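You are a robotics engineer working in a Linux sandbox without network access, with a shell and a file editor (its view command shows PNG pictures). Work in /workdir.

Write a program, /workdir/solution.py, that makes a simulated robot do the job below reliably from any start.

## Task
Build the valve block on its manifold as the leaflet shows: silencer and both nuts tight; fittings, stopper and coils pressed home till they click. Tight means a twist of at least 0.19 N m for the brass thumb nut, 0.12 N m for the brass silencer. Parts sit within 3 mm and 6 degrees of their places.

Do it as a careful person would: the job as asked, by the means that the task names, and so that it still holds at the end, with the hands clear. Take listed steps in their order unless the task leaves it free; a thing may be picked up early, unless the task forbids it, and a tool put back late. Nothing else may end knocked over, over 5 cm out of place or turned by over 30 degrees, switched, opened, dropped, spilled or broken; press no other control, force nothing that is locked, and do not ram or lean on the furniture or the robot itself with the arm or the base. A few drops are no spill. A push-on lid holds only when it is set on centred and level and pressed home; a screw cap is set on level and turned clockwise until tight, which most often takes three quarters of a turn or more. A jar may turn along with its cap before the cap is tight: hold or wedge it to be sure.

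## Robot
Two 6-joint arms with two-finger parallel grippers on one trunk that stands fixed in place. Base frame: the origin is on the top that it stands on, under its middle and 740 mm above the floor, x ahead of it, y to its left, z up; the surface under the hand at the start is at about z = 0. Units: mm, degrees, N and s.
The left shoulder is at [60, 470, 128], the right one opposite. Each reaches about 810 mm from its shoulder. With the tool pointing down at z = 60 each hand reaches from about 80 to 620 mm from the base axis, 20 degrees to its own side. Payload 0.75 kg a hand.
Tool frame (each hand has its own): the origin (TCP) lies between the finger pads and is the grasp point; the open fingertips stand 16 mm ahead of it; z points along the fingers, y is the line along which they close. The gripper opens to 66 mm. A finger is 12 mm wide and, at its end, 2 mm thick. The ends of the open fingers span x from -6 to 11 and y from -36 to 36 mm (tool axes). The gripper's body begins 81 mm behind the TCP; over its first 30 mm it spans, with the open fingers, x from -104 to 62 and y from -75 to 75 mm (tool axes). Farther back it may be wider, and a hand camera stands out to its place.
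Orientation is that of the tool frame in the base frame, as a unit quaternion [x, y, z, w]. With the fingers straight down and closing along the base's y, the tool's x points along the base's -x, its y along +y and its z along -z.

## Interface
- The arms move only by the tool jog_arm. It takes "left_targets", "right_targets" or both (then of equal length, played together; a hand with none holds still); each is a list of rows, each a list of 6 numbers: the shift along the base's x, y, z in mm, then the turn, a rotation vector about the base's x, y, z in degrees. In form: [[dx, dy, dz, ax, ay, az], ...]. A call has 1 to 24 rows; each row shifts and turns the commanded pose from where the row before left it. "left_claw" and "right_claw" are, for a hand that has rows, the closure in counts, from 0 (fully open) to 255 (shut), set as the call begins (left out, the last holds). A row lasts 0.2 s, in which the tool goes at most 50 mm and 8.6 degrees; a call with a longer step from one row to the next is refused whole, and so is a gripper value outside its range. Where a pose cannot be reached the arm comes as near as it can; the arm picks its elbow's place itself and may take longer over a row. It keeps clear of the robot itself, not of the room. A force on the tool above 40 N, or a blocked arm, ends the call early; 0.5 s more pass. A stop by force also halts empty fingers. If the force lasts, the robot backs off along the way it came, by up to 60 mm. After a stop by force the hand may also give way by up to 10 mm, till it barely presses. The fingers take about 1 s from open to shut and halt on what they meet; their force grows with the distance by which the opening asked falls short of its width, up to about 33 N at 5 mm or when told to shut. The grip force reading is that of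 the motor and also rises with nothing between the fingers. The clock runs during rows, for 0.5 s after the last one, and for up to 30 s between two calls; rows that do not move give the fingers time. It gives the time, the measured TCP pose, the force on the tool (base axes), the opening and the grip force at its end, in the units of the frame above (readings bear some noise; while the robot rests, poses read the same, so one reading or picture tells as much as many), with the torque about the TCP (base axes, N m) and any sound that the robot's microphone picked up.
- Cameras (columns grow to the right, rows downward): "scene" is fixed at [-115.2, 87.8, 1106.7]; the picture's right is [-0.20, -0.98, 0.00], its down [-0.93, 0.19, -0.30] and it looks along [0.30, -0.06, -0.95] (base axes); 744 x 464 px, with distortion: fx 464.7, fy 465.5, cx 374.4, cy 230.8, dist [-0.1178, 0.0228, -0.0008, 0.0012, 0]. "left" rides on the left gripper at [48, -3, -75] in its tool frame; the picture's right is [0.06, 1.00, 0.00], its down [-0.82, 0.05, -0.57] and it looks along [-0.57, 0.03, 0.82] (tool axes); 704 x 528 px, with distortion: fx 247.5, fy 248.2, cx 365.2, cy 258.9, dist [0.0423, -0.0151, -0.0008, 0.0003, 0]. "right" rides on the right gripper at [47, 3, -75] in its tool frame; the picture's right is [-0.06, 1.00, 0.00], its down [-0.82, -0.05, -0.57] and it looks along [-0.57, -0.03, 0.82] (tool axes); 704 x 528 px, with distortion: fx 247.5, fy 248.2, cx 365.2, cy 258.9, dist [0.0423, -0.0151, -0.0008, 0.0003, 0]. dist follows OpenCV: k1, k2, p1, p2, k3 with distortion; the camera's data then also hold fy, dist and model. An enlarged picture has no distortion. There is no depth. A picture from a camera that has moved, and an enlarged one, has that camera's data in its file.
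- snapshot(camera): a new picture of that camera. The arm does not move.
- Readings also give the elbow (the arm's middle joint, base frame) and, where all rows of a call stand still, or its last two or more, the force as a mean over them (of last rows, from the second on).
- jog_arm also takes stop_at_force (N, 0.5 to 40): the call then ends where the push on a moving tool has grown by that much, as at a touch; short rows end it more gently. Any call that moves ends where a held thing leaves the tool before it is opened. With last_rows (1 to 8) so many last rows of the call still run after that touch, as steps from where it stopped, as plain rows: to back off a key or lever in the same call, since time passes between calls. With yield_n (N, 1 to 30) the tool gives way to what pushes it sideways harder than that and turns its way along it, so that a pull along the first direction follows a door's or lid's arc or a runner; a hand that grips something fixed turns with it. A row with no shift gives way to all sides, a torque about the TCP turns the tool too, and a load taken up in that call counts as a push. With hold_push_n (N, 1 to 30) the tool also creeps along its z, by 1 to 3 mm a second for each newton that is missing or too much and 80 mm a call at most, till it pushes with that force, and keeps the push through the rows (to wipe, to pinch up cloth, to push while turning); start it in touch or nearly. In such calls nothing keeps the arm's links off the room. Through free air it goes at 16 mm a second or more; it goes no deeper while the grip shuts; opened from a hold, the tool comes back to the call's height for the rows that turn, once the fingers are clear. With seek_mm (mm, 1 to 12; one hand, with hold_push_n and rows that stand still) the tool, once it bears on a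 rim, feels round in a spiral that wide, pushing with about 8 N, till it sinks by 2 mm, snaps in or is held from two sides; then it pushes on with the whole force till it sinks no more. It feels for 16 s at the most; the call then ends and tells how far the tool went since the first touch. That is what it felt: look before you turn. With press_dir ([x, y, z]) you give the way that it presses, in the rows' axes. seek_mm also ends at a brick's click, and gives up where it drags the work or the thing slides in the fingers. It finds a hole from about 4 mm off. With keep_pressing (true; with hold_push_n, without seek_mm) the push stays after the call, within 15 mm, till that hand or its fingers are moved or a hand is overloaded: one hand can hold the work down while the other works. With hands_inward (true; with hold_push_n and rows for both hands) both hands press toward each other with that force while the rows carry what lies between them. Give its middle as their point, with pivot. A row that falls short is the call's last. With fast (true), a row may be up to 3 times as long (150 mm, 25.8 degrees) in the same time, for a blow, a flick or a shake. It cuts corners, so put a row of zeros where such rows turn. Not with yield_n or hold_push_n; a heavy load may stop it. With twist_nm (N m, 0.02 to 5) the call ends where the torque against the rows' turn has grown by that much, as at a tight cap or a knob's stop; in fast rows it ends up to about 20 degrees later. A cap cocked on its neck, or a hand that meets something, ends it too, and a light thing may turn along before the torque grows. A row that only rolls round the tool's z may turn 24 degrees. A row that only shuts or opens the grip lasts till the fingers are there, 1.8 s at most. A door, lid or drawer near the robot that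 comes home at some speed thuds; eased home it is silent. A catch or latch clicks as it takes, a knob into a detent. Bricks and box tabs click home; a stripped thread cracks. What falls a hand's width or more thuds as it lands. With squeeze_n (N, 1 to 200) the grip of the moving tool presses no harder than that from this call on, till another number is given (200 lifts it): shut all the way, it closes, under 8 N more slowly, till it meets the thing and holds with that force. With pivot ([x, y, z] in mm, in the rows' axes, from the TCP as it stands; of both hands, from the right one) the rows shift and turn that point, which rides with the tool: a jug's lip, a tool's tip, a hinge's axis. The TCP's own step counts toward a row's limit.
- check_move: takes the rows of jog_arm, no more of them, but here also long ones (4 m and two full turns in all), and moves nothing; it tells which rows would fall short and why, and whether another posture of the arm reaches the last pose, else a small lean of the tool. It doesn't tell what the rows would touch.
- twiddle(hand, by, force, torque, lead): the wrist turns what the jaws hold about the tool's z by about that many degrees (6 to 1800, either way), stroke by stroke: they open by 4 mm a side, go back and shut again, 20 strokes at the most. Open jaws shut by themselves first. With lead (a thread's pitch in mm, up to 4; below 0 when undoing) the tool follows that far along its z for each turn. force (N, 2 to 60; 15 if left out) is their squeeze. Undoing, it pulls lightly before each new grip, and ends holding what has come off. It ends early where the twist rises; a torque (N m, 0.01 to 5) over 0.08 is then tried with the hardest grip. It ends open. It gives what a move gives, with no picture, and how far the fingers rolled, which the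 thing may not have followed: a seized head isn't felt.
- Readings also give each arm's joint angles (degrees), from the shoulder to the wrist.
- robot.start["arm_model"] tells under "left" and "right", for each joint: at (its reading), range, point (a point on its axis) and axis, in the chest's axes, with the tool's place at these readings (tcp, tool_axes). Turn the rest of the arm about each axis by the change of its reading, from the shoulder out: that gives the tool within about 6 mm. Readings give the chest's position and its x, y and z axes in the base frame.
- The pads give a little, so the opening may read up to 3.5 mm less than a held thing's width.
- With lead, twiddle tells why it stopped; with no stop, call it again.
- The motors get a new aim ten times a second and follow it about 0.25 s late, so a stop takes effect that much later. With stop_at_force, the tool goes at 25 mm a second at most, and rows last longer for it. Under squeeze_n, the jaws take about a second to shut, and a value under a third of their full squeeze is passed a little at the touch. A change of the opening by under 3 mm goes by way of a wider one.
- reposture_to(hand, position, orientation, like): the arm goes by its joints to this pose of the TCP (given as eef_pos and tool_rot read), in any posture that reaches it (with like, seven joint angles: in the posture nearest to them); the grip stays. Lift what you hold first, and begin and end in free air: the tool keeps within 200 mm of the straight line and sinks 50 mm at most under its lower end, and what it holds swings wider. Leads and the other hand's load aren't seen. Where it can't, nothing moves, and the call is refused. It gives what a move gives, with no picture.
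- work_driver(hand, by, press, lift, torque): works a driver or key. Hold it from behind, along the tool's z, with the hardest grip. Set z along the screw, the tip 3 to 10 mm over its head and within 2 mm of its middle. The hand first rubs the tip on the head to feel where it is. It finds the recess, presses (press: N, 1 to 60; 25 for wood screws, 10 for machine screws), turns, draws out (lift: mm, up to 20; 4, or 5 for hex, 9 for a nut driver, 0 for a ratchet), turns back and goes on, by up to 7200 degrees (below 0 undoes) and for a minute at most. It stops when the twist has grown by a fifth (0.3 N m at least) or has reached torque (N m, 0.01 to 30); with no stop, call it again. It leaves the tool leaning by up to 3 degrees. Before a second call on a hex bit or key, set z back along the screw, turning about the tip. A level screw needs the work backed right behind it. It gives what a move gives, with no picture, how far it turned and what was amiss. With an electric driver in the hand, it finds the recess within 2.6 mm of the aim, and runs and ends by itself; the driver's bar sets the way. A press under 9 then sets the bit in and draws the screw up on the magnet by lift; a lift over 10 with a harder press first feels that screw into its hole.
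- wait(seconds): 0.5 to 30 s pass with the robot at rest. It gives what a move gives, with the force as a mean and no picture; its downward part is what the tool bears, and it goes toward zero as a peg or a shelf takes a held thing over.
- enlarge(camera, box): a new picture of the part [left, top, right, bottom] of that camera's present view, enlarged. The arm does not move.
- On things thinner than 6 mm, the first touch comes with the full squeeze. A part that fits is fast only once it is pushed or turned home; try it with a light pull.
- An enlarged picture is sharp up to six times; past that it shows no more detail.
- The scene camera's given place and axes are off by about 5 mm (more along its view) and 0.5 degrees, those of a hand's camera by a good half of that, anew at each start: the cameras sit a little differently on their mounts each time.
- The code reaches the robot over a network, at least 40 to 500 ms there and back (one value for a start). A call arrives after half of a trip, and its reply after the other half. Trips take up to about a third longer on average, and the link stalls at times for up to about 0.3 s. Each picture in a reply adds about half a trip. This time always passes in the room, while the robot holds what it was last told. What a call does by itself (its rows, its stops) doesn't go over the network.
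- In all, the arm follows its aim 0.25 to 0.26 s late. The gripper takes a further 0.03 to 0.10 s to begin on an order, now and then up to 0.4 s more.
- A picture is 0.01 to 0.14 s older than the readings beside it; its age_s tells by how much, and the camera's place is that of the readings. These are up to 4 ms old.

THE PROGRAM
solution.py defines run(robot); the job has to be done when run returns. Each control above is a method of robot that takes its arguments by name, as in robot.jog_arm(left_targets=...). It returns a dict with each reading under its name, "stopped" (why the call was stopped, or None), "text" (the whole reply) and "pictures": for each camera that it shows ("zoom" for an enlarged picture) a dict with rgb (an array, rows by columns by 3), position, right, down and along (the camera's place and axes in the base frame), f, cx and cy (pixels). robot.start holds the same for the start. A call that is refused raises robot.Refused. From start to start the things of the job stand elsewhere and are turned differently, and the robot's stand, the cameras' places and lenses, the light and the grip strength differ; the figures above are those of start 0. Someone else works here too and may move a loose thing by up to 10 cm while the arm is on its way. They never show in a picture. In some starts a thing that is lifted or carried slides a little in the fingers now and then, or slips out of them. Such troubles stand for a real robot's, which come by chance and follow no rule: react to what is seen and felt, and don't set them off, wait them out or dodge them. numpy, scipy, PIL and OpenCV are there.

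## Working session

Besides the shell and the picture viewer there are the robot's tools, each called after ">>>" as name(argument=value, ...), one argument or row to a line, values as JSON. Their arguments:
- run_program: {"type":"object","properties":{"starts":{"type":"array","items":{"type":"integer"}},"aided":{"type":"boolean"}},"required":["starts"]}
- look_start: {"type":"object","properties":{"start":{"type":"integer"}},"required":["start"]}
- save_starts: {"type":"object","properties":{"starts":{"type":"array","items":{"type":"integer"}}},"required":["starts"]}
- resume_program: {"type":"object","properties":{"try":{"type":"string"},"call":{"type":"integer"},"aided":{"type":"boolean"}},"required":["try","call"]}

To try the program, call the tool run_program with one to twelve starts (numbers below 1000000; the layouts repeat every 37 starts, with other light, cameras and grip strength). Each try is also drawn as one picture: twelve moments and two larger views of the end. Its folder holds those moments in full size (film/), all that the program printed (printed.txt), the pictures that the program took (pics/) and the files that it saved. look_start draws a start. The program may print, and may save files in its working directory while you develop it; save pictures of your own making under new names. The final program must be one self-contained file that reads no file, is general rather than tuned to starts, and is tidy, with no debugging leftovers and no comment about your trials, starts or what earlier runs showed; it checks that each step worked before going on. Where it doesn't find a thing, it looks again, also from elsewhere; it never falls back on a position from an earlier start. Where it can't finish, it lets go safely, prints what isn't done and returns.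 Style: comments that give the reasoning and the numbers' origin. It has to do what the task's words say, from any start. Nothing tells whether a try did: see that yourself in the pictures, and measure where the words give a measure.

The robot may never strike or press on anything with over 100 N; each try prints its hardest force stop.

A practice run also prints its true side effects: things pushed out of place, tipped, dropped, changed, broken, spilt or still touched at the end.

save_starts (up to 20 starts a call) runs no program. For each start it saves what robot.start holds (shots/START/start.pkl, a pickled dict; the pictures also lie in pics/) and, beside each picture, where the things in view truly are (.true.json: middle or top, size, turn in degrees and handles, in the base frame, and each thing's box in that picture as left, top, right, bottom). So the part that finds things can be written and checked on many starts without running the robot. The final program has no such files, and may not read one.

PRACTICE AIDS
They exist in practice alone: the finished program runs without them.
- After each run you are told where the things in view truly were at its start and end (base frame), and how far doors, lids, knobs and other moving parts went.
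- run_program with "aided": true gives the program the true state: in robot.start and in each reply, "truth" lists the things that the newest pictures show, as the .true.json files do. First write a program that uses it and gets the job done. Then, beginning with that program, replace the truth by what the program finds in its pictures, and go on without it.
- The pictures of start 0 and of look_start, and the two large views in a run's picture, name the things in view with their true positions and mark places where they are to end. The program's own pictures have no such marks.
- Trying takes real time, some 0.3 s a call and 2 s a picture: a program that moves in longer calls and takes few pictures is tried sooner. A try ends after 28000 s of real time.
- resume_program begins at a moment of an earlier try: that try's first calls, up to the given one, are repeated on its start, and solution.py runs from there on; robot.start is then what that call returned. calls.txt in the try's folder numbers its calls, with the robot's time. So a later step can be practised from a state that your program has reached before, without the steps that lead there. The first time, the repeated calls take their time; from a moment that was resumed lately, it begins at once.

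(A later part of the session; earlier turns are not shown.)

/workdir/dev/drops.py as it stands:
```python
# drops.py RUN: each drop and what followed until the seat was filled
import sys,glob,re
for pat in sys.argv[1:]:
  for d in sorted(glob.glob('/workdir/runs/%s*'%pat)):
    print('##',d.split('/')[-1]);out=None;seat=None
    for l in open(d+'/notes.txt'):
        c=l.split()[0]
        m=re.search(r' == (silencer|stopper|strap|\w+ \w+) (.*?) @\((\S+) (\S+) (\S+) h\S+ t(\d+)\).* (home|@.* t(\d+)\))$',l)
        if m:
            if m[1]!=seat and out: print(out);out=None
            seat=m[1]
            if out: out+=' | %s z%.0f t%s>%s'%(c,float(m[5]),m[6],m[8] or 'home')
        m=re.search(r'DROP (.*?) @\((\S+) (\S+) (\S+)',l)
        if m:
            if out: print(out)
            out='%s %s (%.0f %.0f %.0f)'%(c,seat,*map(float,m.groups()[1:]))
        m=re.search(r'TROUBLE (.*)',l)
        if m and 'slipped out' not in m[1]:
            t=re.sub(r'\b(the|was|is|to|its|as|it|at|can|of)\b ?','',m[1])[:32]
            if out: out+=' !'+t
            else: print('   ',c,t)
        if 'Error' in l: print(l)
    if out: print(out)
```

```bash
cd /workdir/dev; cat nf.sh; for s in 302 303 308; do echo "=== $s"; grep -n "== blanking\|DROP\|TROUBLE\|study\|set down\|gripped blank" ../runs/033_start$s/notes.txt | tail -40 | cut -c1-220; done
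```

```text
#!/bin/bash
f () 
{ 
    awk -v a=$2 -v b=$3 '{c=substr($1,2)+0} c>=a&&c<=b' ../runs/$1/notes.txt | grep -v " try \|blob" | sed 's/ t[0-9]* cpu[0-9]*//; s/  */ /g' | cut -c1-170;
    echo
}
f "$@"
=== 302
230:c327 t509 cpu40 DROP blue valve @(-1.1 61.4 94.8 h-1 t0)
231:c329 t512 cpu40 TROUBLE the blue valve slipped out of the fingers
247:c352 t553 cpu51 study blue valve 4 0.91 1.25 0.38 688 @(368.0 -34.3 49.8 h143 t135)
274:c399 t637 cpu65 study blue valve 4 1.52 1.25 0.73 773 @(366.8 4.7 39.6 h-93 t125)
283:c426 t688 cpu74 set down blue valve [ 1.43 -1.59 -1.59 -0.37 -0.08 -0.16]
288:c448 t733 cpu78 set down blue valve [-0.77  0.76  0.16  0.52  0.09  0.2 ]
312:c480 t789 cpu81 DROP green valve @(-52.4 -6.1 64.6 h-25 t1)
313:c482 t792 cpu81 TROUBLE the green valve slipped out of the fingers
349:c538 t873 cpu87 DROP yellow valve @(-7.7 333.6 114.9 h46 t0)
350:c540 t876 cpu87 TROUBLE the yellow valve slipped out of the fingers
371:c565 t918 cpu91 == blanking block blanking block @(385.1 -79.4 -1.9 h30 t1) right lean 0.00 w 22 cost 9.59 home
374:c573 t936 cpu92 gripped blanking block [ 1.35  0.21 -1.1 ] 21.40 24.20
375:c575 t940 cpu92 DROP blanking block @(64.7 -55.4 10.0 h30 t15)
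376:c577 t942 cpu92 TROUBLE the blanking block slipped out of the fingers
386:c585 t951 cpu97 == blanking block blanking block @(382.5 -79.4 9.7 h-52 t90) right lean 55.00 w 56 cost 67.93 @(170.0 -120.0 0.0 h-90 t0)
395:c591 t969 cpu98 gripped blanking block [-0.2  -0.24 -0.76] 55.20 24.00
398:c604 t994 cpu100 set down blanking block [ 1.28  0.49  4.1  -0.23  0.   -0.12]
401:c619 t1023 cpu103 set down blanking block [-0.12  2.13  2.63 -0.22  0.14 -0.05]
402:c627 t1028 cpu106 == blanking block blanking block @(139.9 -221.8 10.9 h90 t90) right lean 55.00 w 56 cost 56.11 @(110.0 -210.0 0.0 h-60 t0)
409:c633 t1040 cpu106 gripped blanking block [-0.8   0.29 -1.22] 55.40 24.70
412:c646 t1068 cpu108 set down blanking block [ 0.13  0.62  2.38 -0.38  0.18 -0.04]
413:c654 t1073 cpu110 == blanking block blanking block @(110.1 -223.2 10.9 h90 t90) right lean 55.00 w 56 cost 56.07 @(110.0 -210.0 0.0 h-60 t0)
420:c660 t1085 cpu111 gripped blanking block [-0.3  -0.42 -1.46] 55.60 23.70
423:c673 t1112 cpu113 set down blanking block [ 1.14  0.03  2.   -0.51  0.2  -0.2 ]
424:c681 t1118 cpu115 == blanking block blanking block @(111.2 -223.9 10.9 h90 t90) right lean 55.00 w 56 cost 56.07 @(110.0 -210.0 0.0 h-60 t0)
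431:c687 t1129 cpu116 gripped blanking block [ 0.08 -0.65 -0.44] 55.70 24.00
434:c700 t1156 cpu118 set down blanking block [ 1.11  0.15  2.73 -0.74  0.13 -0.14]
435:c708 t1162 cpu119 == blanking block blanking block @(111.1 -223.7 10.9 h90 t90) right lean 55.00 w 56 cost 56.07 @(110.0 -210.0 0.0 h-60 t0)
443:c714 t1174 cpu120 gripped blanking block [-0.62 -0.21 -1.38] 55.10 23.70
446:c727 t1201 cpu122 set down blanking block [ 0.69  0.43  2.4  -0.55  0.1  -0.14]
447:c735 t1206 cpu124 == blanking block blanking block @(110.7 -223.5 10.9 h90 t90) right lean 55.00 w 56 cost 56.07 @(110.0 -210.0 0.0 h-60 t0)
454:c741 t1218 cpu125 gripped blanking block [-1.17 -1.18 -1.66] 55.30 23.80
457:c754 t1246 cpu127 set down blanking block [ 0.58  1.21  2.76 -0.68  0.11 -0.21]
458:c758 t1251 cpu127 TROUBLE GAVE UP blanking block
=== 303
251:c331 t486 cpu44 set down seal [ 0.61 -0.84  0.78 -0.11 -0.13 -0.01]
278:c373 t550 cpu47 DROP blue valve @(30.2 204.6 114.2 h7 t1)
279:c375 t554 cpu47 TROUBLE the blue valve slipped out of the fingers
289:c404 t594 cpu60 study blue valve 4 0.55 1.25 0.24 879 @(211.0 22.3 61.2 h13 t124)
339:c457 t698 cpu72 set down blue valve [ 0.62 -0.1   0.65  0.46 -0.21 -0.37]
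390:c535 t815 cpu78 == blanking block blanking block @(272.4 163.8 -0.5 h171 t0) left lean 10.00 w 56 cost 14.52 home
400:c541 t828 cpu79 gripped blanking block [-0.18 -0.33  0.41] 55.10 26.40
401:c543 t832 cpu79 DROP blanking block @(-1.0 186.1 17.0 h170 t13)
402:c545 t834 cpu79 TROUBLE the blanking block slipped out of the fingers
411:c560 t861 cpu88 study blanking block 4 1.45 1.70 0.56 703 @(266.4 124.4 7.1 h-167 t38)
412:c560 t861 cpu90 == blanking block blanking block @(258.0 148.3 10.2 h-77 t90) left lean 100.00 w 56 cost 93.14 @(147.0 222.0 10.9 h-120 t90)
413:c562 t872 cpu90 TROUBLE the blanking block is gone from its place
421:c568 t881 cpu93 == blanking block blanking block @(261.5 138.1 -4.5 h13 t1) left lean 10.00 w 56 cost 14.15 home
423:c570 t886 cpu93 TROUBLE the blanking block is gone from its place
431:c584 t912 cpu101 study blanking block 4 1.46 1.69 0.58 705 @(266.4 124.5 7.0 h-167 t37)
432:c584 t912 cpu103 == blanking block blanking block @(258.9 148.1 11.6 h-77 t90) left lean 100.00 w 56 cost 93.21 @(147.0 222.0 10.9 h-120 t90)
434:c586 t924 cpu104 TROUBLE the blanking block is gone from its place
442:c592 t932 cpu106 == blanking block blanking block @(261.9 137.9 -5.1 h13 t1) left lean 10.00 w 56 cost 14.15 home
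444:c594 t937 cpu107 TROUBLE the blanking block is gone from its place
453:c609 t963 cpu115 study blanking block 4 1.43 1.67 0.54 650 @(266.3 124.3 6.9 h13 t38)
454:c609 t963 cpu117 == blanking block blanking block @(258.3 148.5 11.0 h-77 t90) left lean 100.00 w 56 cost 93.09 @(147.0 222.0 10.9 h-120 t90)
456:c611 t974 cpu117 TROUBLE the blanking block is gone from its place
464:c617 t983 cpu120 == blanking block blanking block @(262.0 137.8 -5.8 h13 t1) left lean 10.00 w 56 cost 14.15 home
465:c619 t988 cpu120 TROUBLE the blanking block is gone from its place
466:c622 t992 cpu120 TROUBLE GAVE UP blanking block
=== 308
251:c424 t457 cpu43 DROP blue valve @(-33.7 184.6 87.9 h63 t0)
252:c426 t460 cpu43 TROUBLE the blue valve slipped out of the fingers
291:c463 t510 cpu48 DROP green valve @(-250.6 293.1 18.9 h-60 t0)
292:c465 t512 cpu48 TROUBLE the green valve slipped out of the fingers
325:c509 t563 cpu54 DROP yellow valve @(-2.1 314.4 93.0 h-23 t0)
326:c511 t566 cpu54 TROUBLE the yellow valve slipped out of the fingers
355:c550 t609 cpu59 == blanking block blanking block @(95.8 -39.0 -1.1 h45 t1) right lean 10.00 w 56 cost 22.02 home
358:c560 t628 cpu60 gripped blanking block [-0.21  0.02  0.13] 55.40 32.70
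359:c565 t634 cpu60 TROUBLE the blanking block slipped out of the fingers
368:c620 t643 cpu72 == blanking block blanking block @(158.5 -60.2 25.4 h28 t180) right lean 140.00 w 21.80 cost 133.80 @(303.9 -240.0 27.9 h180 t90)
370:c630 t672 cpu72 gripped blanking block [-1.92  1.19  1.06] 21.20 32.50
373:c642 t693 cpu74 set down blanking block [-1.25  1.05 -1.36 -0.6   0.69 -0.29]
374:c646 t698 cpu76 == blanking block blanking block @(348.3 -238.8 27.8 h-90 t180) right lean 140.00 w 22 cost 110.04 @(350.0 -226.1 27.9 h-90 t90)
383:c652 t710 cpu77 gripped blanking block [-0.27 -0.13 -1.29] 21.00 33.10
392:c661 t725 cpu78 set down blanking block [-1.04  0.25 -1.27 -0.39  0.67 -0.1 ]
393:c665 t730 cpu80 == blanking block blanking block @(348.9 -225.8 27.9 h-90 t90) right lean 55.00 w 22 cost 52.05 @(380.0 -90.0 0.0 h90 t0)
396:c672 t747 cpu81 gripped blanking block [-1.26  0.22 -0.12] 21.10 33.00
399:c681 t762 cpu81 set down blanking block [-0.53  0.88 -1.46 -0.59 -0.04  0.06]
400:c685 t768 cpu81 == blanking block blanking block @(379.5 -89.1 0.0 h90 t0) right lean 0.00 w 56 cost 5.07 home
404:c688 t774 cpu82 TROUBLE the blanking block is gone from its place
405:c691 t778 cpu82 == blanking block blanking block @(377.9 -89.3 -0.8 h90 t0) right lean 0.00 w 56 cost 5.10 home
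410:c693 t780 cpu83 TROUBLE the blanking block is gone from its place
418:c699 t788 cpu85 == blanking block blanking block @(379.1 -88.8 -0.6 h90 t1) right lean 0.00 w 56 cost 5.24 home
423:c701 t792 cpu86 TROUBLE the blanking block is gone from its place
424:c704 t796 cpu86 TROUBLE GAVE UP blanking block
```

```bash
cd /workdir/dev; python3 drops.py 033 2>&1 | cut -c1-200 | head -90
```

```text
## 033_start300
c390 blue valve (18 135 122) | c402 z8 t90>0 | c421 z0 t0>home
c451 green valve (89 79 16) | c460 z1 t0>home
c492 yellow valve (-229 111 14) | c508 z0 t0>home
c542 blanking block (6 236 118) | c550 z-1 t0>0 | c569 z0 t0>home | c594 z-3 t1>home
c628 strap (85 289 94) | c642 z-2 t0>home
## 033_start301
c359 green valve (132 176 137) | c388 z10 t1>0 | c406 z0 t0>home
c436 yellow valve (-193 190 15) | c447 z-1 t1>home
c477 blanking block (-75 282 35) | c489 z9 t90>0 | c512 z11 t90>0 | c537 z11 t90>0 !blanking block does not lie seem | c543 z24 t90>90 !blanking block does not lie seem | c549 z9 t90>0 | c583 z0 t0>ho
c612 strap (56 228 89) | c635 z13 t7>0 | c654 z0 t0>home
c689 left nut (60 30 92) | c697 z-0 t0>home
c729 right nut (96 3 28) | c737 z-2 t0>home
## 033_start302
c327 blue valve (-1 61 95) | c410 z40 t125>90 | c431 z28 t90>0 | c452 z0 t0>home
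c480 green valve (-52 -6 65) | c496 z-3 t1>home
c538 yellow valve (-8 334 115) | c546 z-0 t0>home
c575 blanking block (65 -55 10) | c585 z10 t90>0 | c627 z11 t90>0 | c654 z11 t90>0 | c681 z11 t90>0 | c708 z11 t90>0 | c735 z11 t90>0 !GAVE UP blanking block
## 033_start303
c373 blue valve (30 205 114) | c442 z12 t90>0 | c461 z0 t0>home
c543 blanking block (-1 186 17) | c560 z10 t90>90 !blanking block gone from place | c568 z-4 t1>home !blanking block gone from place | c584 z12 t90>90 !blanking block gone from place | c592 z-5 t1>hom
## 033_start304
c309 blue valve (-145 15 18) | c333 z2 t1>home
c367 green valve (-117 204 22) | c387 z-2 t0>home
c417 yellow valve (2 -20 38) | c441 z40 t43>home
    c465 blanking block gone from place
c477 blanking block (-2 -62 42) | c502 z34 t1>home
c534 strap (66 121 77) | c545 z0 t0>home
c591 left nut (-35 -129 109) | c608 z1 t0>0 | c626 z0 t0>home
## 033_start305
c364 blue valve (136 -5 8) | c493 z10 t90>90 | c511 z11 t90>0 !blue valve does not lie seemed  | c526 z9 t90>90 | c546 z28 t90>0 | c567 z0 t0>home
c595 green valve (47 53 69) | c614 z10 t90>90 | c633 z11 t90>0 | c651 z0 t0>home
c678 yellow valve (-46 126 107) | c690 z10 t90>0 | c714 z11 t90>0 | c735 z0 t0>home
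c764 blanking block (-29 194 101) | c772 z-2 t1>home
c808 strap (-86 345 85) | c820 z1 t0>0 | c839 z0 t0>home
c876 left nut (33 51 103) | c885 z-1 t0>home | c908 z13 t90>44 | c927 z5 t44>home
c960 right nut (-7 -51 110) | c978 z27 t0>home
## 033_start306
c378 blue valve (0 384 114) | c388 z10 t90>0 | c407 z0 t0>home
c435 green valve (-68 158 98) | c453 z26 t90>0 | c473 z0 t0>home
c503 yellow valve (92 101 4) | c512 z-2 t0>home
c541 blanking block (-68 209 10) | c549 z-2 t0>home !fingers stopped 5 mm from their  | c561 z0 t0>0 | c581 z0 t0>home
c612 strap (78 307 58) | c621 z-1 t0>home
c675 right nut (-11 -101 86) | c699 z78 t0>home
## 033_start307
c332 blue valve (42 308 109) | c342 z-2 t0>home
c451 blanking block (-195 293 32) | c476 z11 t90>0 | c500 z11 t90>90 | c520 z11 t90>0 | c540 z0 t0>home
c569 strap (1 109 91) | c582 z-0 t0>home
c631 left nut (-100 -12 77) | c642 z-0 t0>home
c677 right nut (-43 -154 123) | c693 z5 t43>0 | c712 z0 t0>home
## 033_start308
c424 blue valve (-34 185 88) | c432 z-4 t0>home
c463 green valve (-251 293 19) | c474 z-3 t1>home
c509 yellow valve (-2 314 93) | c521 z-0 t1>home
    c688 blanking block gone from place
    c693 blanking block gone from place
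    c701 blanking block gone from place
    c704 GAVE UP blanking block
## 033_start309
    c127 right arm too short
c399 yellow valve (65 335 19) | c425 z10 t90>0 | c444 z0 t0>home
c476 blanking block (59 191 100) | c484 z1 t0>0 | c502 z0 t0>home
c535 strap (114 263 10) | c543 z2 t0>home
c613 right nut (28 -165 98) | c621 z-0 t0>home
## 033_start310
    c416 left arm stopped on way: pose ou
    c437 left arm stopped: pose out reach
c472 green valve (-76 341 19) | c508 z-1 t0>0 | c530 z0 t0>home
c608 strap (101 179 12) | c619 z1 t0>home
c660 left nut (28 26 111) | c672 z0 t0>0 | c691 z0 t0>home
c723 right nut (116 60 24) | c742 z19 t180>90 | c761 z13 t90>44 | c782 z5 t44>home
## 033_start311
c364 green valve (32 113 109) | c380 z26 t0>home
c428 blanking block (98 104 8) | c440 z9 t91>90 | c458 z11 t90>0 | c506 z11 t90>90 | c528 z11 t90>0 | c554 z11 t90>0 | c574 z0 t0>home
c603 strap (87 306 133) | c611 z0 t0>home
c705 right nut (113 -287 69) | c714 z-0 t0>home
```

```bash
cd /workdir/dev; sed -n 372,425p ../runs/033_start302/notes.txt | sed 's/ t[0-9]* cpu[0-9]*//; s/  */ /g' | cut -c1-200; cat pic.py near.py
```

```text
c569 blob white [456. 11. 15.] 24.75 None
c570 pinpoint blanking block 0.81 0.97 @(384.9 -79.4 -0.3 h29 t1) [-0.2 0.06 1.54 0.33 -0.03 -0.59]
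c573 gripped blanking block [ 1.35 0.21 -1.1 ] 21.40 24.20
c575 DROP blanking block @(64.7 -55.4 10.0 h30 t15)
c577 TROUBLE the blanking block slipped out of the fingers
c583 blob black [ 364. -111. 15.] 8.90 None
c584 blob black [363. -87. 15.] 4.93 None
c585 try blanking block 0.83 0.31 1.00 False @(358.8 -110.3 27.9 h37 t90)
c585 try blanking block 0.83 0.32 1.00 False @(358.8 -110.3 28.3 h37 t90)
c585 try blanking block 0.95 0.49 1.00 False @(383.0 -79.3 8.5 h-52 t89)
c585 try blanking block 0.95 0.54 1.00 False @(382.5 -79.4 9.7 h-52 t90)
c585 try blanking block 0.75 0.37 1.00 False @(388.0 -88.9 -3.2 h36 t0)
c585 try blanking block 0.74 0.40 1.00 False @(388.5 -88.7 -4.9 h36 t0)
c585 blob white [393. -90. 15.] 30.51 blanking block
c585 == blanking block blanking block @(382.5 -79.4 9.7 h-52 t90) right lean 55.00 w 56 cost 67.93 @(170.0 -120.0 0.0 h-90 t0)
c588 pinpoint blanking block 0.43 0.98 @(381.8 -79.4 10.2 h-52 t90) [-0.27 0.61 0.37 0.2 -0.09 -0.13]
c588 try blanking block 0.98 0.47 1.00 False @(381.8 -79.4 10.3 h-52 t90)
c588 try blanking block 0.98 0.47 1.00 False @(381.8 -79.4 10.2 h-52 t90)
c588 try blanking block 0.77 0.23 1.00 False @(399.0 -88.8 25.4 h-142 t90)
c588 try blanking block 0.81 0.22 1.00 False @(411.3 -79.4 22.5 h-142 t90)
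c588 try blanking block 0.68 0.46 1.00 False @(391.3 -91.7 -5.9 h38 t0)
c588 try blanking block 0.69 0.50 1.00 False @(391.3 -91.6 -5.9 h38 t1)
c588 blob white [390. -90. 10.] 14.46 None
c591 gripped blanking block [-0.2 -0.24 -0.76] 55.20 24.00
c595 in hand blanking block 0.77 272 [ 1.12 -1.23 -2.54 0.07 6.77 0.3 ] 55.20
c599 in hand blanking block 0.66 353 [ 0.14 -0.13 -2.44 -0.11 -6.81 -0.23] 55.20
c604 set down blanking block [ 1.28 0.49 4.1 -0.23 0. -0.12]
c610 in hand blanking block 0.84 316 [ 0.49 0.17 2.72 -0.32 8.25 -0.14] 55.20
c614 in hand blanking block 0.83 352 [-0.16 -0.13 -1.11 -0.1 -4.67 -0.05] 55.20
c619 set down blanking block [-0.12 2.13 2.63 -0.22 0.14 -0.05]
c627 == blanking block blanking block @(139.9 -221.8 10.9 h90 t90) right lean 55.00 w 56 cost 56.11 @(110.0 -210.0 0.0 h-60 t0)
c630 pinpoint blanking block 0.54 0.98 @(137.7 -222.5 10.2 h90 t90) [-0.31 -2.25 -0.77 -0.08 -0.23 -0.11]
c630 try blanking block 0.98 0.54 1.00 False @(137.7 -222.5 10.2 h90 t90)
c630 try blanking block 0.98 0.54 1.00 False @(137.7 -222.5 10.2 h90 t90)
c630 try blanking block 0.65 0.69 1.00 False @(132.4 -205.4 27.4 h0 t90)
c630 try blanking block 0.76 0.62 1.00 False @(131.0 -205.5 22.3 h-0 t90)
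c630 blob white [ 138. -209. 10.] 14.46 blanking block
c633 gripped blanking block [-0.8 0.29 -1.22] 55.40 24.70
c637 in hand blanking block 0.82 331 [ 1.86 -1.04 -0.86 0.04 11.34 -0.01] 55.40
c641 in hand blanking block 0.84 270 [-0.67 -0.13 -1.97 0.08 -8.08 0.02] 55.50
c646 set down blanking block [ 0.13 0.62 2.38 -0.38 0.18 -0.04]
c654 == blanking block blanking block @(110.1 -223.2 10.9 h90 t90) right lean 55.00 w 56 cost 56.07 @(110.0 -210.0 0.0 h-60 t0)
c657 pinpoint blanking block 0.49 0.96 @(108.4 -223.3 10.5 h90 t90) [-0.67 -1.55 -0.47 -0.18 -0.33 -0.21]
c657 try blanking block 0.96 0.53 1.00 False @(108.4 -223.2 10.6 h89 t91)
c657 try blanking block 0.96 0.55 1.00 False @(108.3 -223.3 10.6 h89 t91)
c657 try blanking block 0.74 0.73 1.00 False @(101.0 -206.3 26.7 h0 t90)
c657 try blanking block 0.75 0.58 1.00 False @(101.8 -206.3 22.8 h-0 t90)
c657 blob white [ 108. -209. 10.] 14.46 blanking block
c660 gripped blanking block [-0.3 -0.42 -1.46] 55.60 23.70
c664 in hand blanking block 0.80 338 [ 1.67 -1.01 -0.79 -0.03 12.16 -0.05] 55.60
c668 in hand blanking block 0.87 273 [-0.71 -0.08 -1.65 0.07 -8.36 0. ] 55.60
c673 set down blanking block [ 1.14 0.03 2. -0.51 0.2 -0.2 ]
c681 == blanking block blanking block @(111.2 -223.9 10.9 h90 t90) right lean 55.00 w 56 cost 56.07 @(110.0 -210.0 0.0 h-60 t0)
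c684 pinpoint blanking block 0.53 0.96 @(109.5 -223.7 10.6 h89 t91) [-0.89 -1.3 -0.49 -0.41 -0.72 -0.79]
# pic.py scale cols run:c,c,c run:c ...   pictures by call number (the last picture at or before it)
from draw import *
import sys
sc,cols=float(sys.argv[1]),int(sys.argv[2]);ims=[]
for spec in sys.argv[3:]:
    r,cs=spec.split(':');R=Run(r)
    for c in cs.split(','):
        if '-' in c: a,b=map(int,c.split('-'));js=[j for j,p in enumerate(R.pics) if a<=p[0]<=b]
        else: js=[max(j for j,p in enumerate(R.pics) if p[0]<=int(c))]
        for j in js:
            im=cv2.resize(R.view(j).rgb,None,fx=sc,fy=sc,interpolation=cv2.INTER_AREA);cv2.putText(im,'%s c%d'%(r[4:].replace('start','s'),R.pics[j][0]),(3,16),0,.55,(255,0,0),2);ims.append(im)
save(grid(ims,cols))
# near.py run:call:x,y,z[:radius] ...  crop of the sharpest picture after a call that shows a point (base frame)
from draw import *
import sys
ims=[]
for spec in sys.argv[1:]:
    r,cs,p,*rad=spec.split(':');R=Run(r);a,b=map(int,cs.split('-'));p=vec(*map(float,p.split(',')));rad=float(rad[0]) if rad else 60
    best=[]
    for j,pic in enumerate(R.pics):
        if a<=pic[0]<=b:
            v=R.view(j)
            if v.inside(v.project(p),15) and carry(inv(v.T),p)[2]>0 and not v.hidden(p[None],v.blockers,5)[0]: best.append((v.scale_at(p),j))
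    if not best: print('none',spec);continue
    j=max(best)[1];v=R.view(j);s=v.scale_at(p)*rad;c=v.project(p);k=170/s
    im=cv2.warpAffine(v.rgb,np.array([[k,0,170-k*c[0]],[0,k,170-k*c[1]]]),(340,340),flags=cv2.INTER_AREA);cv2.putText(im,'%s c%d'%(r[4:].replace('start','s'),R.pics[j][0]),(3,16),0,.55,(255,0,0),2);ims.append(im)
save(grid(ims,4))
```

```bash
cd /workdir/dev; python3 pic.py 0.5 4 033_start302:628-656
```

```text
(no output)
```

View /tmp/m.png

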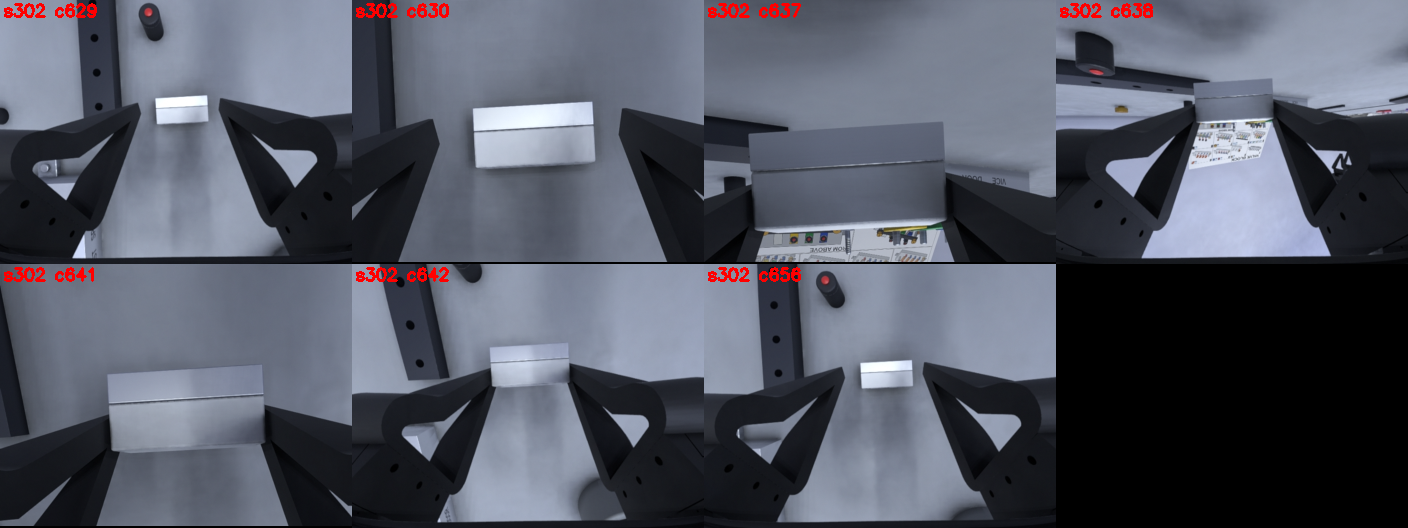

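```bash
cd /workdir/dev; sed -n 402,436p ../runs/033_start303/notes.txt | sed 's/ t[0-9]* cpu[0-9]*//; s/  */ /g' | cut -c1-200; sed -n 398,424p ../runs/033_start308/notes.txt | sed 's/ t[0-9]* cpu[0-9]*//; s/  */ /g' | cut -c1-200; python3 pic.py 0.5 4 033_start303:548-570 033_start308:686-693
```

```text
c545 TROUBLE the blanking block slipped out of the fingers
c551 blob black [294. 143. 15.] 12.56 None
c552 try blanking block 0.87 0.61 1.00 False @(258.3 148.5 11.0 h-77 t90)
c552 try blanking block 0.87 0.63 1.00 False @(258.0 148.3 10.2 h-77 t90)
c552 try blanking block 0.75 0.27 1.00 False @(296.3 147.3 27.9 h-166 t90)
c552 try blanking block 0.73 0.31 1.00 False @(269.0 140.1 26.5 h14 t90)
c552 try blanking block 0.83 0.55 1.00 False @(262.8 139.4 -0.7 h13 t0)
c552 try blanking block 0.82 0.56 1.00 False @(262.8 139.4 -0.8 h13 t0)
c552 blob white [259. 135. 15.] 30.22 blanking block
c560 study blanking block 4 1.45 1.70 0.56 703 @(266.4 124.4 7.1 h-167 t38)
c560 == blanking block blanking block @(258.0 148.3 10.2 h-77 t90) left lean 100.00 w 56 cost 93.14 @(147.0 222.0 10.9 h-120 t90)
c562 TROUBLE the blanking block is gone from its place
c568 try blanking block 0.83 0.72 1.00 False @(261.4 138.1 -4.0 h13 t0)
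c568 try blanking block 0.84 0.62 1.00 False @(259.1 147.9 11.4 h-77 t90)
c568 try blanking block 0.84 0.61 1.00 False @(259.1 147.9 11.5 h-77 t90)
c568 try blanking block 0.82 0.73 1.00 False @(261.5 138.1 -4.5 h13 t1)
c568 try blanking block 0.73 0.32 1.00 False @(232.6 137.4 27.2 h14 t89)
c568 try blanking block 0.72 0.35 1.00 False @(232.5 137.5 27.4 h14 t89)
c568 blob white [263. 137. 15.] 29.94 blanking block
c568 == blanking block blanking block @(261.5 138.1 -4.5 h13 t1) left lean 10.00 w 56 cost 14.15 home
c570 blob white [285. 129. 15.] 8.30 None
c570 TROUBLE the blanking block is gone from its place
c576 try blanking block 0.85 0.63 1.00 False @(258.9 148.1 11.6 h-77 t90)
c576 try blanking block 0.85 0.62 1.00 False @(258.9 148.1 11.6 h-77 t90)
c576 try blanking block 0.80 0.63 1.00 False @(261.3 138.1 -3.9 h13 t0)
c576 try blanking block 0.79 0.24 1.00 False @(258.4 142.3 26.8 h13 t90)
c576 try blanking block 0.80 0.62 1.00 False @(261.3 138.1 -4.3 h13 t0)
c576 try blanking block 0.79 0.22 1.00 False @(285.4 148.7 26.9 h-167 t90)
c576 blob white [262. 136. 15.] 30.83 blanking block
c584 study blanking block 4 1.46 1.69 0.58 705 @(266.4 124.5 7.0 h-167 t37)
c584 == blanking block blanking block @(258.9 148.1 11.6 h-77 t90) left lean 100.00 w 56 cost 93.21 @(147.0 222.0 10.9 h-120 t90)
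c586 blob white [281. 131. 15.] 12.54 None
c586 TROUBLE the blanking block is gone from its place
c592 try blanking block 0.80 0.69 1.00 False @(261.8 137.9 -4.9 h13 t1)
c592 try blanking block 0.83 0.57 1.00 False @(259.3 148.0 11.0 h-77 t90)
c677 blob black [ 385. -117. 15.] 16.00 None
c681 set down blanking block [-0.53 0.88 -1.46 -0.59 -0.04 0.06]
c685 == blanking block blanking block @(379.5 -89.1 0.0 h90 t0) right lean 0.00 w 56 cost 5.07 home
c688 try blanking block 0.50 0.98 1.00 False @(377.9 -89.4 -0.7 h90 t0)
c688 try blanking block 0.51 0.98 1.00 False @(377.9 -89.3 -0.8 h90 t0)
c688 blob white [379. -89. 15.] 30.30 blanking block
c688 TROUBLE the blanking block is gone from its place
c691 == blanking block blanking block @(377.9 -89.3 -0.8 h90 t0) right lean 0.00 w 56 cost 5.10 home
c693 try blanking block 0.43 0.99 1.00 False @(378.1 -89.5 -0.7 h90 t0)
c693 try blanking block 0.43 0.99 1.00 False @(378.1 -89.5 -0.8 h90 t0)
c693 blob white [383. -67. 15.] 12.30 None
c693 blob black [ 383. -127. 15.] 8.02 None
c693 TROUBLE the blanking block is gone from its place
c699 try blanking block 0.96 0.84 1.00 False @(379.1 -88.8 -0.5 h90 t1)
c699 try blanking block 0.96 0.85 1.00 False @(379.1 -88.8 -0.6 h90 t1)
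c699 try blanking block 0.83 0.14 1.00 False @(367.2 -85.3 28.2 h-90 t90)
c699 try blanking block 0.83 0.14 1.00 False @(367.2 -85.3 28.3 h-90 t90)
c699 try blanking block 0.47 0.41 1.00 False @(359.3 -89.2 12.1 h-0 t90)
c699 try blanking block 0.47 0.41 1.00 False @(357.6 -88.7 16.4 h-0 t90)
c699 blob white [383. -90. 15.] 29.99 blanking block
c699 == blanking block blanking block @(379.1 -88.8 -0.6 h90 t1) right lean 0.00 w 56 cost 5.24 home
c701 try blanking block 0.43 0.97 1.00 False @(378.0 -89.2 -0.6 h90 t0)
c701 blob white [375. -99. 15.] 12.48 None
c701 try blanking block 0.43 0.96 1.00 False @(378.1 -89.2 -0.6 h90 t0)
c701 blob white [381. -67. 15.] 11.04 None
c701 TROUBLE the blanking block is gone from its place
c704 TROUBLE GAVE UP blanking block
```

View /tmp/m.png

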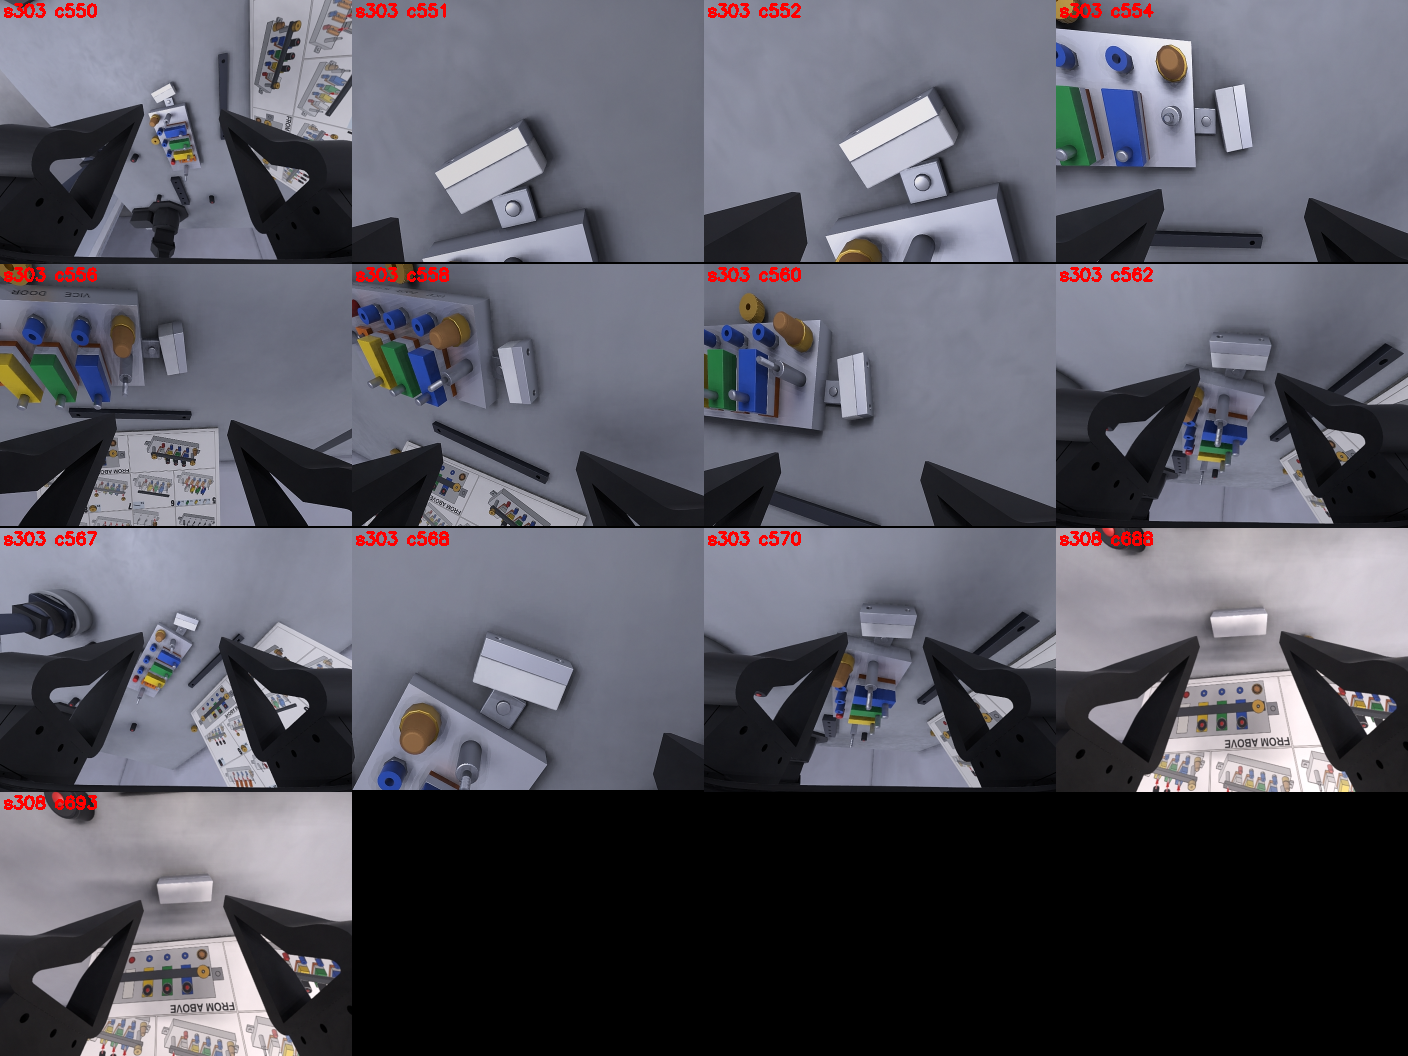

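```bash
cd /workdir; cat src/d_vision.py; cat dev/draw.py
```

```text
# ----------------------------------------------------------------------------------------------
# Pictures, and fitting a known shape to the edges in one
# ----------------------------------------------------------------------------------------------

class View:
    """A picture with its lens and the best guess T at its camera's true pose."""

    def __init__(self, picture, T=None):
        self.rgb = picture["rgb"]
        self.size = np.array(self.rgb.shape[1::-1])
        self.focal = vec(picture["f"], picture.get("fy", picture["f"]))
        self.centre = vec(picture["cx"], picture["cy"])
        self.dist = np.array(picture.get("dist", np.zeros(5)), float)
        self.T = camera_pose(picture) if T is None else T
        self.blockers = []  # (solid, pose) of what rides in front of the camera

    def smooth(self):
        return cv2.GaussianBlur(self.rgb.astype(np.float32), (0, 0), 0.7)

    def light(self):
        """The picture with its gamma undone. Only in this is a blurred edge steepest where it truly lies."""
        return cv2.GaussianBlur(self.rgb.astype(np.float32) ** 2.2, (0, 0), 0.7)

    def project(self, points):
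        local = carry(inv(self.T), points)
        depth = np.maximum(local[..., 2], 1.0)
        x, y = local[..., 0] / depth, local[..., 1] / depth
        k1, k2, p1, p2, k3 = self.dist
        r2 = np.minimum(x * x + y * y, 3.5)  # past the picture's corners the polynomial turns back
        gain = 1 + r2 * (k1 + r2 * (k2 + r2 * k3))
        bent = np.stack([x * gain + 2 * p1 * x * y + p2 * (r2 + 2 * x * x),
                         y * gain + p1 * (r2 + 2 * y * y) + 2 * p2 * x * y], -1)
        return bent * self.focal + self.centre

    def rays(self, pixels):
        flat = (np.asarray(pixels, float).reshape(-1, 1, 2) - self.centre) / self.focal
        flat = cv2.undistortPointsIter(flat, np.eye(3), self.dist, None, None, (3, 20, 1e-7))[:, 0]
        return np.c_[flat, np.ones(len(flat))] @ self.T[:3, :3].T

    def on_level(self, pixels, z):
        rays = self.rays(pixels)
        return self.T[:3, 3] + rays * (z - self.T[2, 3]) / np.minimum(rays[:, 2:], -1e-3)

    def scale_at(self, point):
        """Pixels to the millimetre."""
        return self.focal[0] / max(carry(inv(self.T), point)[2], 1.0)

    def inside(self, pixels, border=0):
        return ((pixels >= border) & (pixels <= self.size - 1 - border)).all(-1)

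    def lookup(self, image, points):
        """An image's values where these points show; zero for those outside it."""
        pixels = self.project(points)
        spots = np.clip(np.rint(pixels), 0, self.size - 1).astype(int)
        return image[spots[..., 1], spots[..., 0]] * self.inside(pixels)

    def hidden(self, points, blockers, grow):
        covered = np.zeros(len(points), bool)
        for solid, T in blockers:
            back = inv(T)
            covered |= solid.hides(carry(back, points), carry(back, self.T[:3, 3]), grow)
        return covered

    def cover(self, bodies, grow=0.0):
        """The pixels that these (solid, pose) pairs fill, each grown by so many millimetres."""
        mask = np.zeros(self.size[::-1], np.uint8)
        for solid, T in bodies:
            polygon = self.silhouette(solid, T)
            if polygon is not None:
                cv2.fillPoly(mask, [np.rint(polygon * 16).astype(np.int32)], 1, cv2.LINE_8, 4)
                width = int(2 * grow * self.scale_at(carry(T, solid.middle)))
                if width:
                    cv2.polylines(mask, [np.rint(polygon).astype(np.int32)], True, 1, min(width, 60))
        return mask > 0

    def silhouette(self, solid, T):
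        """A solid's outline in pixels, with its sides bent as the lens bends them."""
        local = carry(inv(self.T) @ T, solid.corners)
        ahead, behind = local[local[:, 2] > 5], local[local[:, 2] <= 5]
        if not len(ahead):
            return None
        if len(behind):
            share = (ahead[:, None, 2:] - 5) / (ahead[:, None, 2:] - behind[None, :, 2:])
            ahead = np.vstack([ahead, (ahead[:, None] + share * (behind[None] - ahead[:, None])).reshape(-1, 3)])
        hull = cv2.convexHull((ahead[:, :2] / ahead[:, 2:]).astype(np.float32))[:, 0]
        if self.dist.any():
            shares = np.linspace(0, 1, int(np.clip(8 * np.ptp(hull), 1, 24)), endpoint=False)[:, None]
            hull = (hull[:, None] + (np.roll(hull, -1, 0) - hull)[:, None] * shares).reshape(-1, 2)
        return np.clip(self.project(carry(self.T, np.c_[hull, np.ones(len(hull))] * 100)), -30000, 30000)


def sample(image, pixels):
    pixels = pixels.astype(np.float32)
    return cv2.remap(image, pixels[..., 0], pixels[..., 1], cv2.INTER_LINEAR, borderMode=cv2.BORDER_REPLICATE)


def contrast(image, pixels, normals, offsets):
    """The change of colour per pixel along each normal, at the given even offsets."""
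    step = offsets[1] - offsets[0]
    wide = np.r_[offsets[0] - step, offsets, offsets[-1] + step]
    spots = pixels[:, None] + normals[:, None] * wide[:, None]
    along = normals[:, None, ::-1] * (-1.5, 1.5)  # a mean along the edge quiets the grain
    colours = (sample(image, spots - along) + sample(image, spots) + sample(image, spots + along)) / 3
    return np.linalg.norm(colours[:, 2:] - colours[:, :-2], axis=-1) / (2 * step)


class Fit:
    """The pose at which a shape's edges lie best on those of a picture, and of any further ones.

    spread gives how far the guess may be off, along and about the axes of the frame pivot, which
    rides with the shape. A random search picks the right edges; least squares then polish.
    T is the result, support the share of the visible edges found, and sharpness the inverse
    covariance that the picture alone gives, in the pivot's frame.
    """

    def __init__(self, view, shape, guess, spread, blockers=(), pivot=None, grow=0.7, further=()):
        self.view, self.views, self.shape, self.blockers, self.grow = view, [view, *further], shape, list(blockers), grow
        self.pivot = pose(shape.middle) if pivot is None else pivot
        self.guess, self.spread = guess, np.maximum(np.array(spread, float), 1e-4)
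        self.spacing = max(5 / view.scale_at(carry(guess, shape.middle)), shape.radius / 45)
        self.T, self.support, self.count, self.sharpness = guess, 0.0, 0, np.zeros((6, 6))
        change = np.zeros(6)
        if len(self.outlines(change)[1]) < 15:
            return
        change = self.search(self.search(change, self.spread), self.spread / 4)
        for window in (3.0, 2.0, 1.5, 1.5):
            change = self.polish(change, window)
        self.change, self.T = change, self.placed(change)

    def placed(self, change):
        return altered(self.guess @ self.pivot, change) @ inv(self.pivot)

    def outlines(self, change):
        """(view, pixels, normals) of the visible edges, and how all those pixels move along their normals with the pose."""
        T, outlines, slopes = self.placed(change), [], []
        for view in self.views:
            points, directions = self.shape.edges(carry(inv(T), view.T[:3, 3]), self.spacing)
            world = carry(T, points)
            keep = view.inside(view.project(world), 4) & ~view.hidden(world, view.blockers + self.blockers, self.grow)
            points, directions, pixels = points[keep], directions[keep], view.project(world[keep])
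            normals = unit(view.project(carry(T, points + 0.05 * directions)) - pixels)[:, ::-1] * (1, -1)
            outlines += [(view, pixels, normals)] if keep.any() else []
            slopes.append([((view.project(carry(self.placed(change + 0.01 * e), points)) - pixels) * normals).sum(1) / 0.01
                           for e in np.eye(6)])
        return outlines, np.hstack(slopes).T

    def search(self, change, spread):
        outlines, slopes = self.outlines(change)
        if len(slopes) < 15:
            return change
        swings = np.linalg.norm(slopes * spread, axis=1)
        reach = int(np.clip(2.8 * swings.max(), 4, 90))
        offsets = np.arange(-reach, reach + 1.0)
        strength = np.tanh(np.vstack([contrast(view.smooth, *edges, offsets) for view, *edges in outlines]) / 9)
        rows, random = np.arange(len(slopes)), np.random.default_rng(0)
        best, width = np.zeros((1, 6)), 1.2
        for _ in range(7):  # the fittest poses breed, in ever smaller steps
            blur = 1 + 2 * int(np.median(swings) * width / 6)
            table = cv2.blur(maximum_filter1d(strength, blur, axis=1), (max(3, blur), 1))
            trials = best[random.integers(len(best), size=700)] + random.normal(size=(700, 6)) * spread * width
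            trials[:len(best)] = best
            columns = np.clip(np.rint(trials @ slopes.T).astype(int) + reach, 0, 2 * reach)
            score = table[rows, columns].mean(1) - 0.004 * (((change + trials) / self.spread) ** 2).sum(1)
            best, width = trials[np.argsort(-score)[:12]], width * 0.55
        return change + best[0]

    def polish(self, change, window):
        outlines, slopes = self.outlines(change)
        self.count = len(slopes)
        if self.count < 15:
            return change
        offsets = np.arange(-window - 1, window + 1.01, 0.5)
        strength = np.vstack([contrast(view.light, *edges, offsets) for view, *edges in outlines])
        seeming = np.vstack([contrast(view.smooth, *edges, offsets) for view, *edges in outlines])
        strength *= seeming.max(1, keepdims=True) / (strength.max(1, keepdims=True) + 1e-6)
        rows, peak = np.arange(self.count), 2 + strength[:, 2:-2].argmax(1)
        before, top, after = (strength[rows, peak + k] for k in (-2, 0, 2))
        found = (top > 3.0) & (top >= np.maximum(before, after))
        miss = offsets[peak] + np.clip(0.5 * (before - after) / np.minimum(before - 2 * top + after, -1e-3), -0.5, 0.5)
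        step, trust = np.zeros(6), found * np.tanh(top / 12)
        for _ in range(4):
            weight = trust / (1 + ((miss - slopes @ step) / (window / 3)) ** 2)
            self.sharpness = slopes.T @ (slopes * weight[:, None])  # as if each point were good to 1 px
            step = np.linalg.solve(self.sharpness + np.diag(self.spread ** -2),
                                   slopes.T @ (weight * miss) - change / self.spread ** 2)
        self.support = (found & (abs(miss - slopes @ step) < 1.0)).mean()
        return change + step


def fit_near_or_far(view, shape, guesses, near, far, **options):
    """The best fit within the spread near of a guess, unless one within the spread far is clearly better."""
    close = max((Fit(view, shape, guess, near, **options) for guess in guesses), key=lambda fit: fit.support)
    wide = Fit(view, shape, close.guess, far, **options)
    return wide if wide.support > max(close.support + 0.12, 0.6) else close


def facing(view, T, point):
    """A frame at a point of the body at T (in the body's axes), its z along the line of sight."""
    sight = unit(point - carry(inv(T), view.T[:3, 3]))
    return pose(point, swing(-EZ, sight) @ DOWN)


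class TopView:
    """A picture redrawn as a map of the level z; seen tells which cells the picture covers."""

    def __init__(self, view, z, xs, ys, cell):
        self.corner, self.cell, self.z = vec(xs[0], ys[0]), cell, z
        x, y = np.meshgrid(np.arange(*xs, cell), np.arange(*ys, cell), indexing="ij")
        points = np.stack([x, y, np.full(x.shape, z)], -1)
        self.grey = sample(view.smooth, view.project(points)).mean(-1)
        self.seen = view.lookup(~view.cover(view.blockers, 3.0), points)

    def matches(self, draw, size, yaws, scales):
        """(likeness, pose) of the best place for each turn of a pattern, the best first.

        draw(paint) lays the pattern down by calls of paint(polygon, brightness).
        """
        def relief(image, weight):
            around = cv2.GaussianBlur(image * weight, (0, 0), 8) / (cv2.GaussianBlur(weight, (0, 0), 8) + 1e-4)
            return cv2.GaussianBlur(np.tanh((image - around) / 25) * weight, (0, 0), 1.2)

        half, found = int(size / 2 / self.cell), []
        image = np.pad(relief(self.grey, self.seen.astype(np.float32)), half)
        for yaw, scale in itertools.product(yaws, scales):
            canvas = np.zeros((2 * half + 1,) * 2, np.uint8) + 128

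            def paint(polygon, brightness):
                spots = (polygon @ rot(EZ * yaw).T)[:, 1::-1] * scale / self.cell + half
                cv2.fillConvexPoly(canvas, np.rint(spots * 16).astype(np.int32), 128 + brightness, cv2.LINE_AA, 4)

            draw(paint)
            pattern = relief(canvas.astype(np.float32), np.ones(canvas.shape, np.float32))
            likeness = cv2.matchTemplate(image, pattern, cv2.TM_CCORR) / (pattern ** 2).sum()
            at = np.unravel_index(likeness.argmax(), likeness.shape)
            found.append((likeness.max(), pose((*(self.corner + vec(*at) * self.cell), self.z), rot(EZ * yaw))))
        return sorted(found, key=lambda match: -match[0])


def find_manifold(view):
    """The best fit of the manifold in a picture whose camera's pose may be degrees off."""
    def draw(paint):
        paint(MANIFOLD_FACE.solids[0].corners[[1, 3, 7, 5]], 25)
        for x, y, _, radius in MANIFOLD_FACE.circles:
            paint(ring(radius, 0, 10, x, y), -70 if x > FRONT else -10)

    matches = TopView(view, DECK, (100, 620), (-330, 330), 2.0).matches(draw, 300, range(-32, 33, 4), (0.95, 1.0, 1.05))
    fits = [Fit(view, MANIFOLD_FACE, T, (3, 3, 14, 3.5, 3.5, 2.5), [(s, T) for s in MANIFOLD_PINS.solids],
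                facing(view, T, vec(-15, 0, 0)), 2.0) for _, T in matches[:4]]
    return max(fits, key=lambda fit: fit.support * min(fit.count, 150))


def paper_ends(view, T):
    """The share of a leaflet's visible rim at which it is brighter 4 mm inside than 4 mm outside."""
    points, directions = LEAFLET.edges(vec(-500, 0, 150), 8.0)
    inward = np.cross(directions, EX)
    inward *= np.sign(((LEAFLET.middle - points) * inward).sum(1))[:, None]
    seen = view.inside(view.project(carry(T, points)), 4) & ~view.hidden(carry(T, points), view.blockers, 2.0)
    inner, outer = (view.lookup(view.smooth.mean(-1), carry(T, points + inward * way)) for way in (4, -4))
    return (inner > 1.04 * outer)[seen].sum() / max(seen.sum(), 40)
from lib import *
import json,pickle,glob
np.set_printoptions(suppress=True,linewidth=200,precision=2)
def load(f):
    p=json.load(open(f[:-4]+'.json')); p['rgb']=cv2.imread(f)[...,::-1].copy(); return p
def overlay(im,view,shape,T,col=(0,255,0),s=1,blockers=()):
    pts,_=shape.edges(carry(inv(T),view.T[:3,3]),3/view.scale_at(carry(T,shape.middle)))
    W=carry(T,pts);W=W[~view.hidden(W,list(view.blockers)+list(blockers),0)]
    for u,v in view.project(W):
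        if 0<=u<view.size[0] and 0<=v<view.size[1]: cv2.circle(im,(int(((u+.5)*s-.5)*16),int(((v+.5)*s-.5)*16)),8,col,-1,cv2.LINE_AA,4)
    return im
def save(im,f='/tmp/m.png'): cv2.imwrite(f,im[...,::-1])
def grid(ims,cols):
    H=max(i.shape[0] for i in ims);W=max(i.shape[1] for i in ims);m=np.zeros((H*(-(-len(ims)//cols)),W*cols,3),np.uint8)
    for k,i in enumerate(ims): m[k//cols*H:k//cols*H+i.shape[0],k%cols*W:k%cols*W+i.shape[1]]=i
    return m
class Run:
    """calibrated views of a logged run"""
    def __init__(s,d):
        s.d=d='/workdir/runs/'+d+'/';s.log=pickle.load(open(d+'log.pkl','rb'));s.start=s.log[0][2]
        for h in ('left','right'): s.start['pictures'][h]['rgb']=np.zeros((528,704,3),np.uint8)
        s.cal=pickle.load(open(d+'cal.pkl','rb'));s.M=s.cal['M'];s.A={h:Arm(s,h) for h in ('left','right')}
        for h,a in s.A.items(): a.offset,a.mount=s.cal['arms'][h]
        s.pics=[];last=s.start
        for i,(n,k,r) in enumerate(s.log):
            if 'left_opening' in r: last=r
            if n in('snapshot','enlarge') and k['camera']!='scene': s.pics.append((i,k['camera'],last[k['camera']+'_opening'],list(r['pictures'])[0]))
        fs=sorted((f for f in glob.glob(d+'pics/*.png') if '/000_' not in f and 'scene' not in f),key=lambda f:int(f.split('/')[-1].split('_')[0]))
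        s.files=fs
    def view(s,j):
        i,h,o,c=s.pics[j];a=s.A[h];p=load(s.files[j]);a.read_camera(p);v=View(p,a.true_pose()@a.mount);v.blockers=fingers_at(a.true_pose(),o);v.hand=h;v.tool=a.true_pose();return v
```

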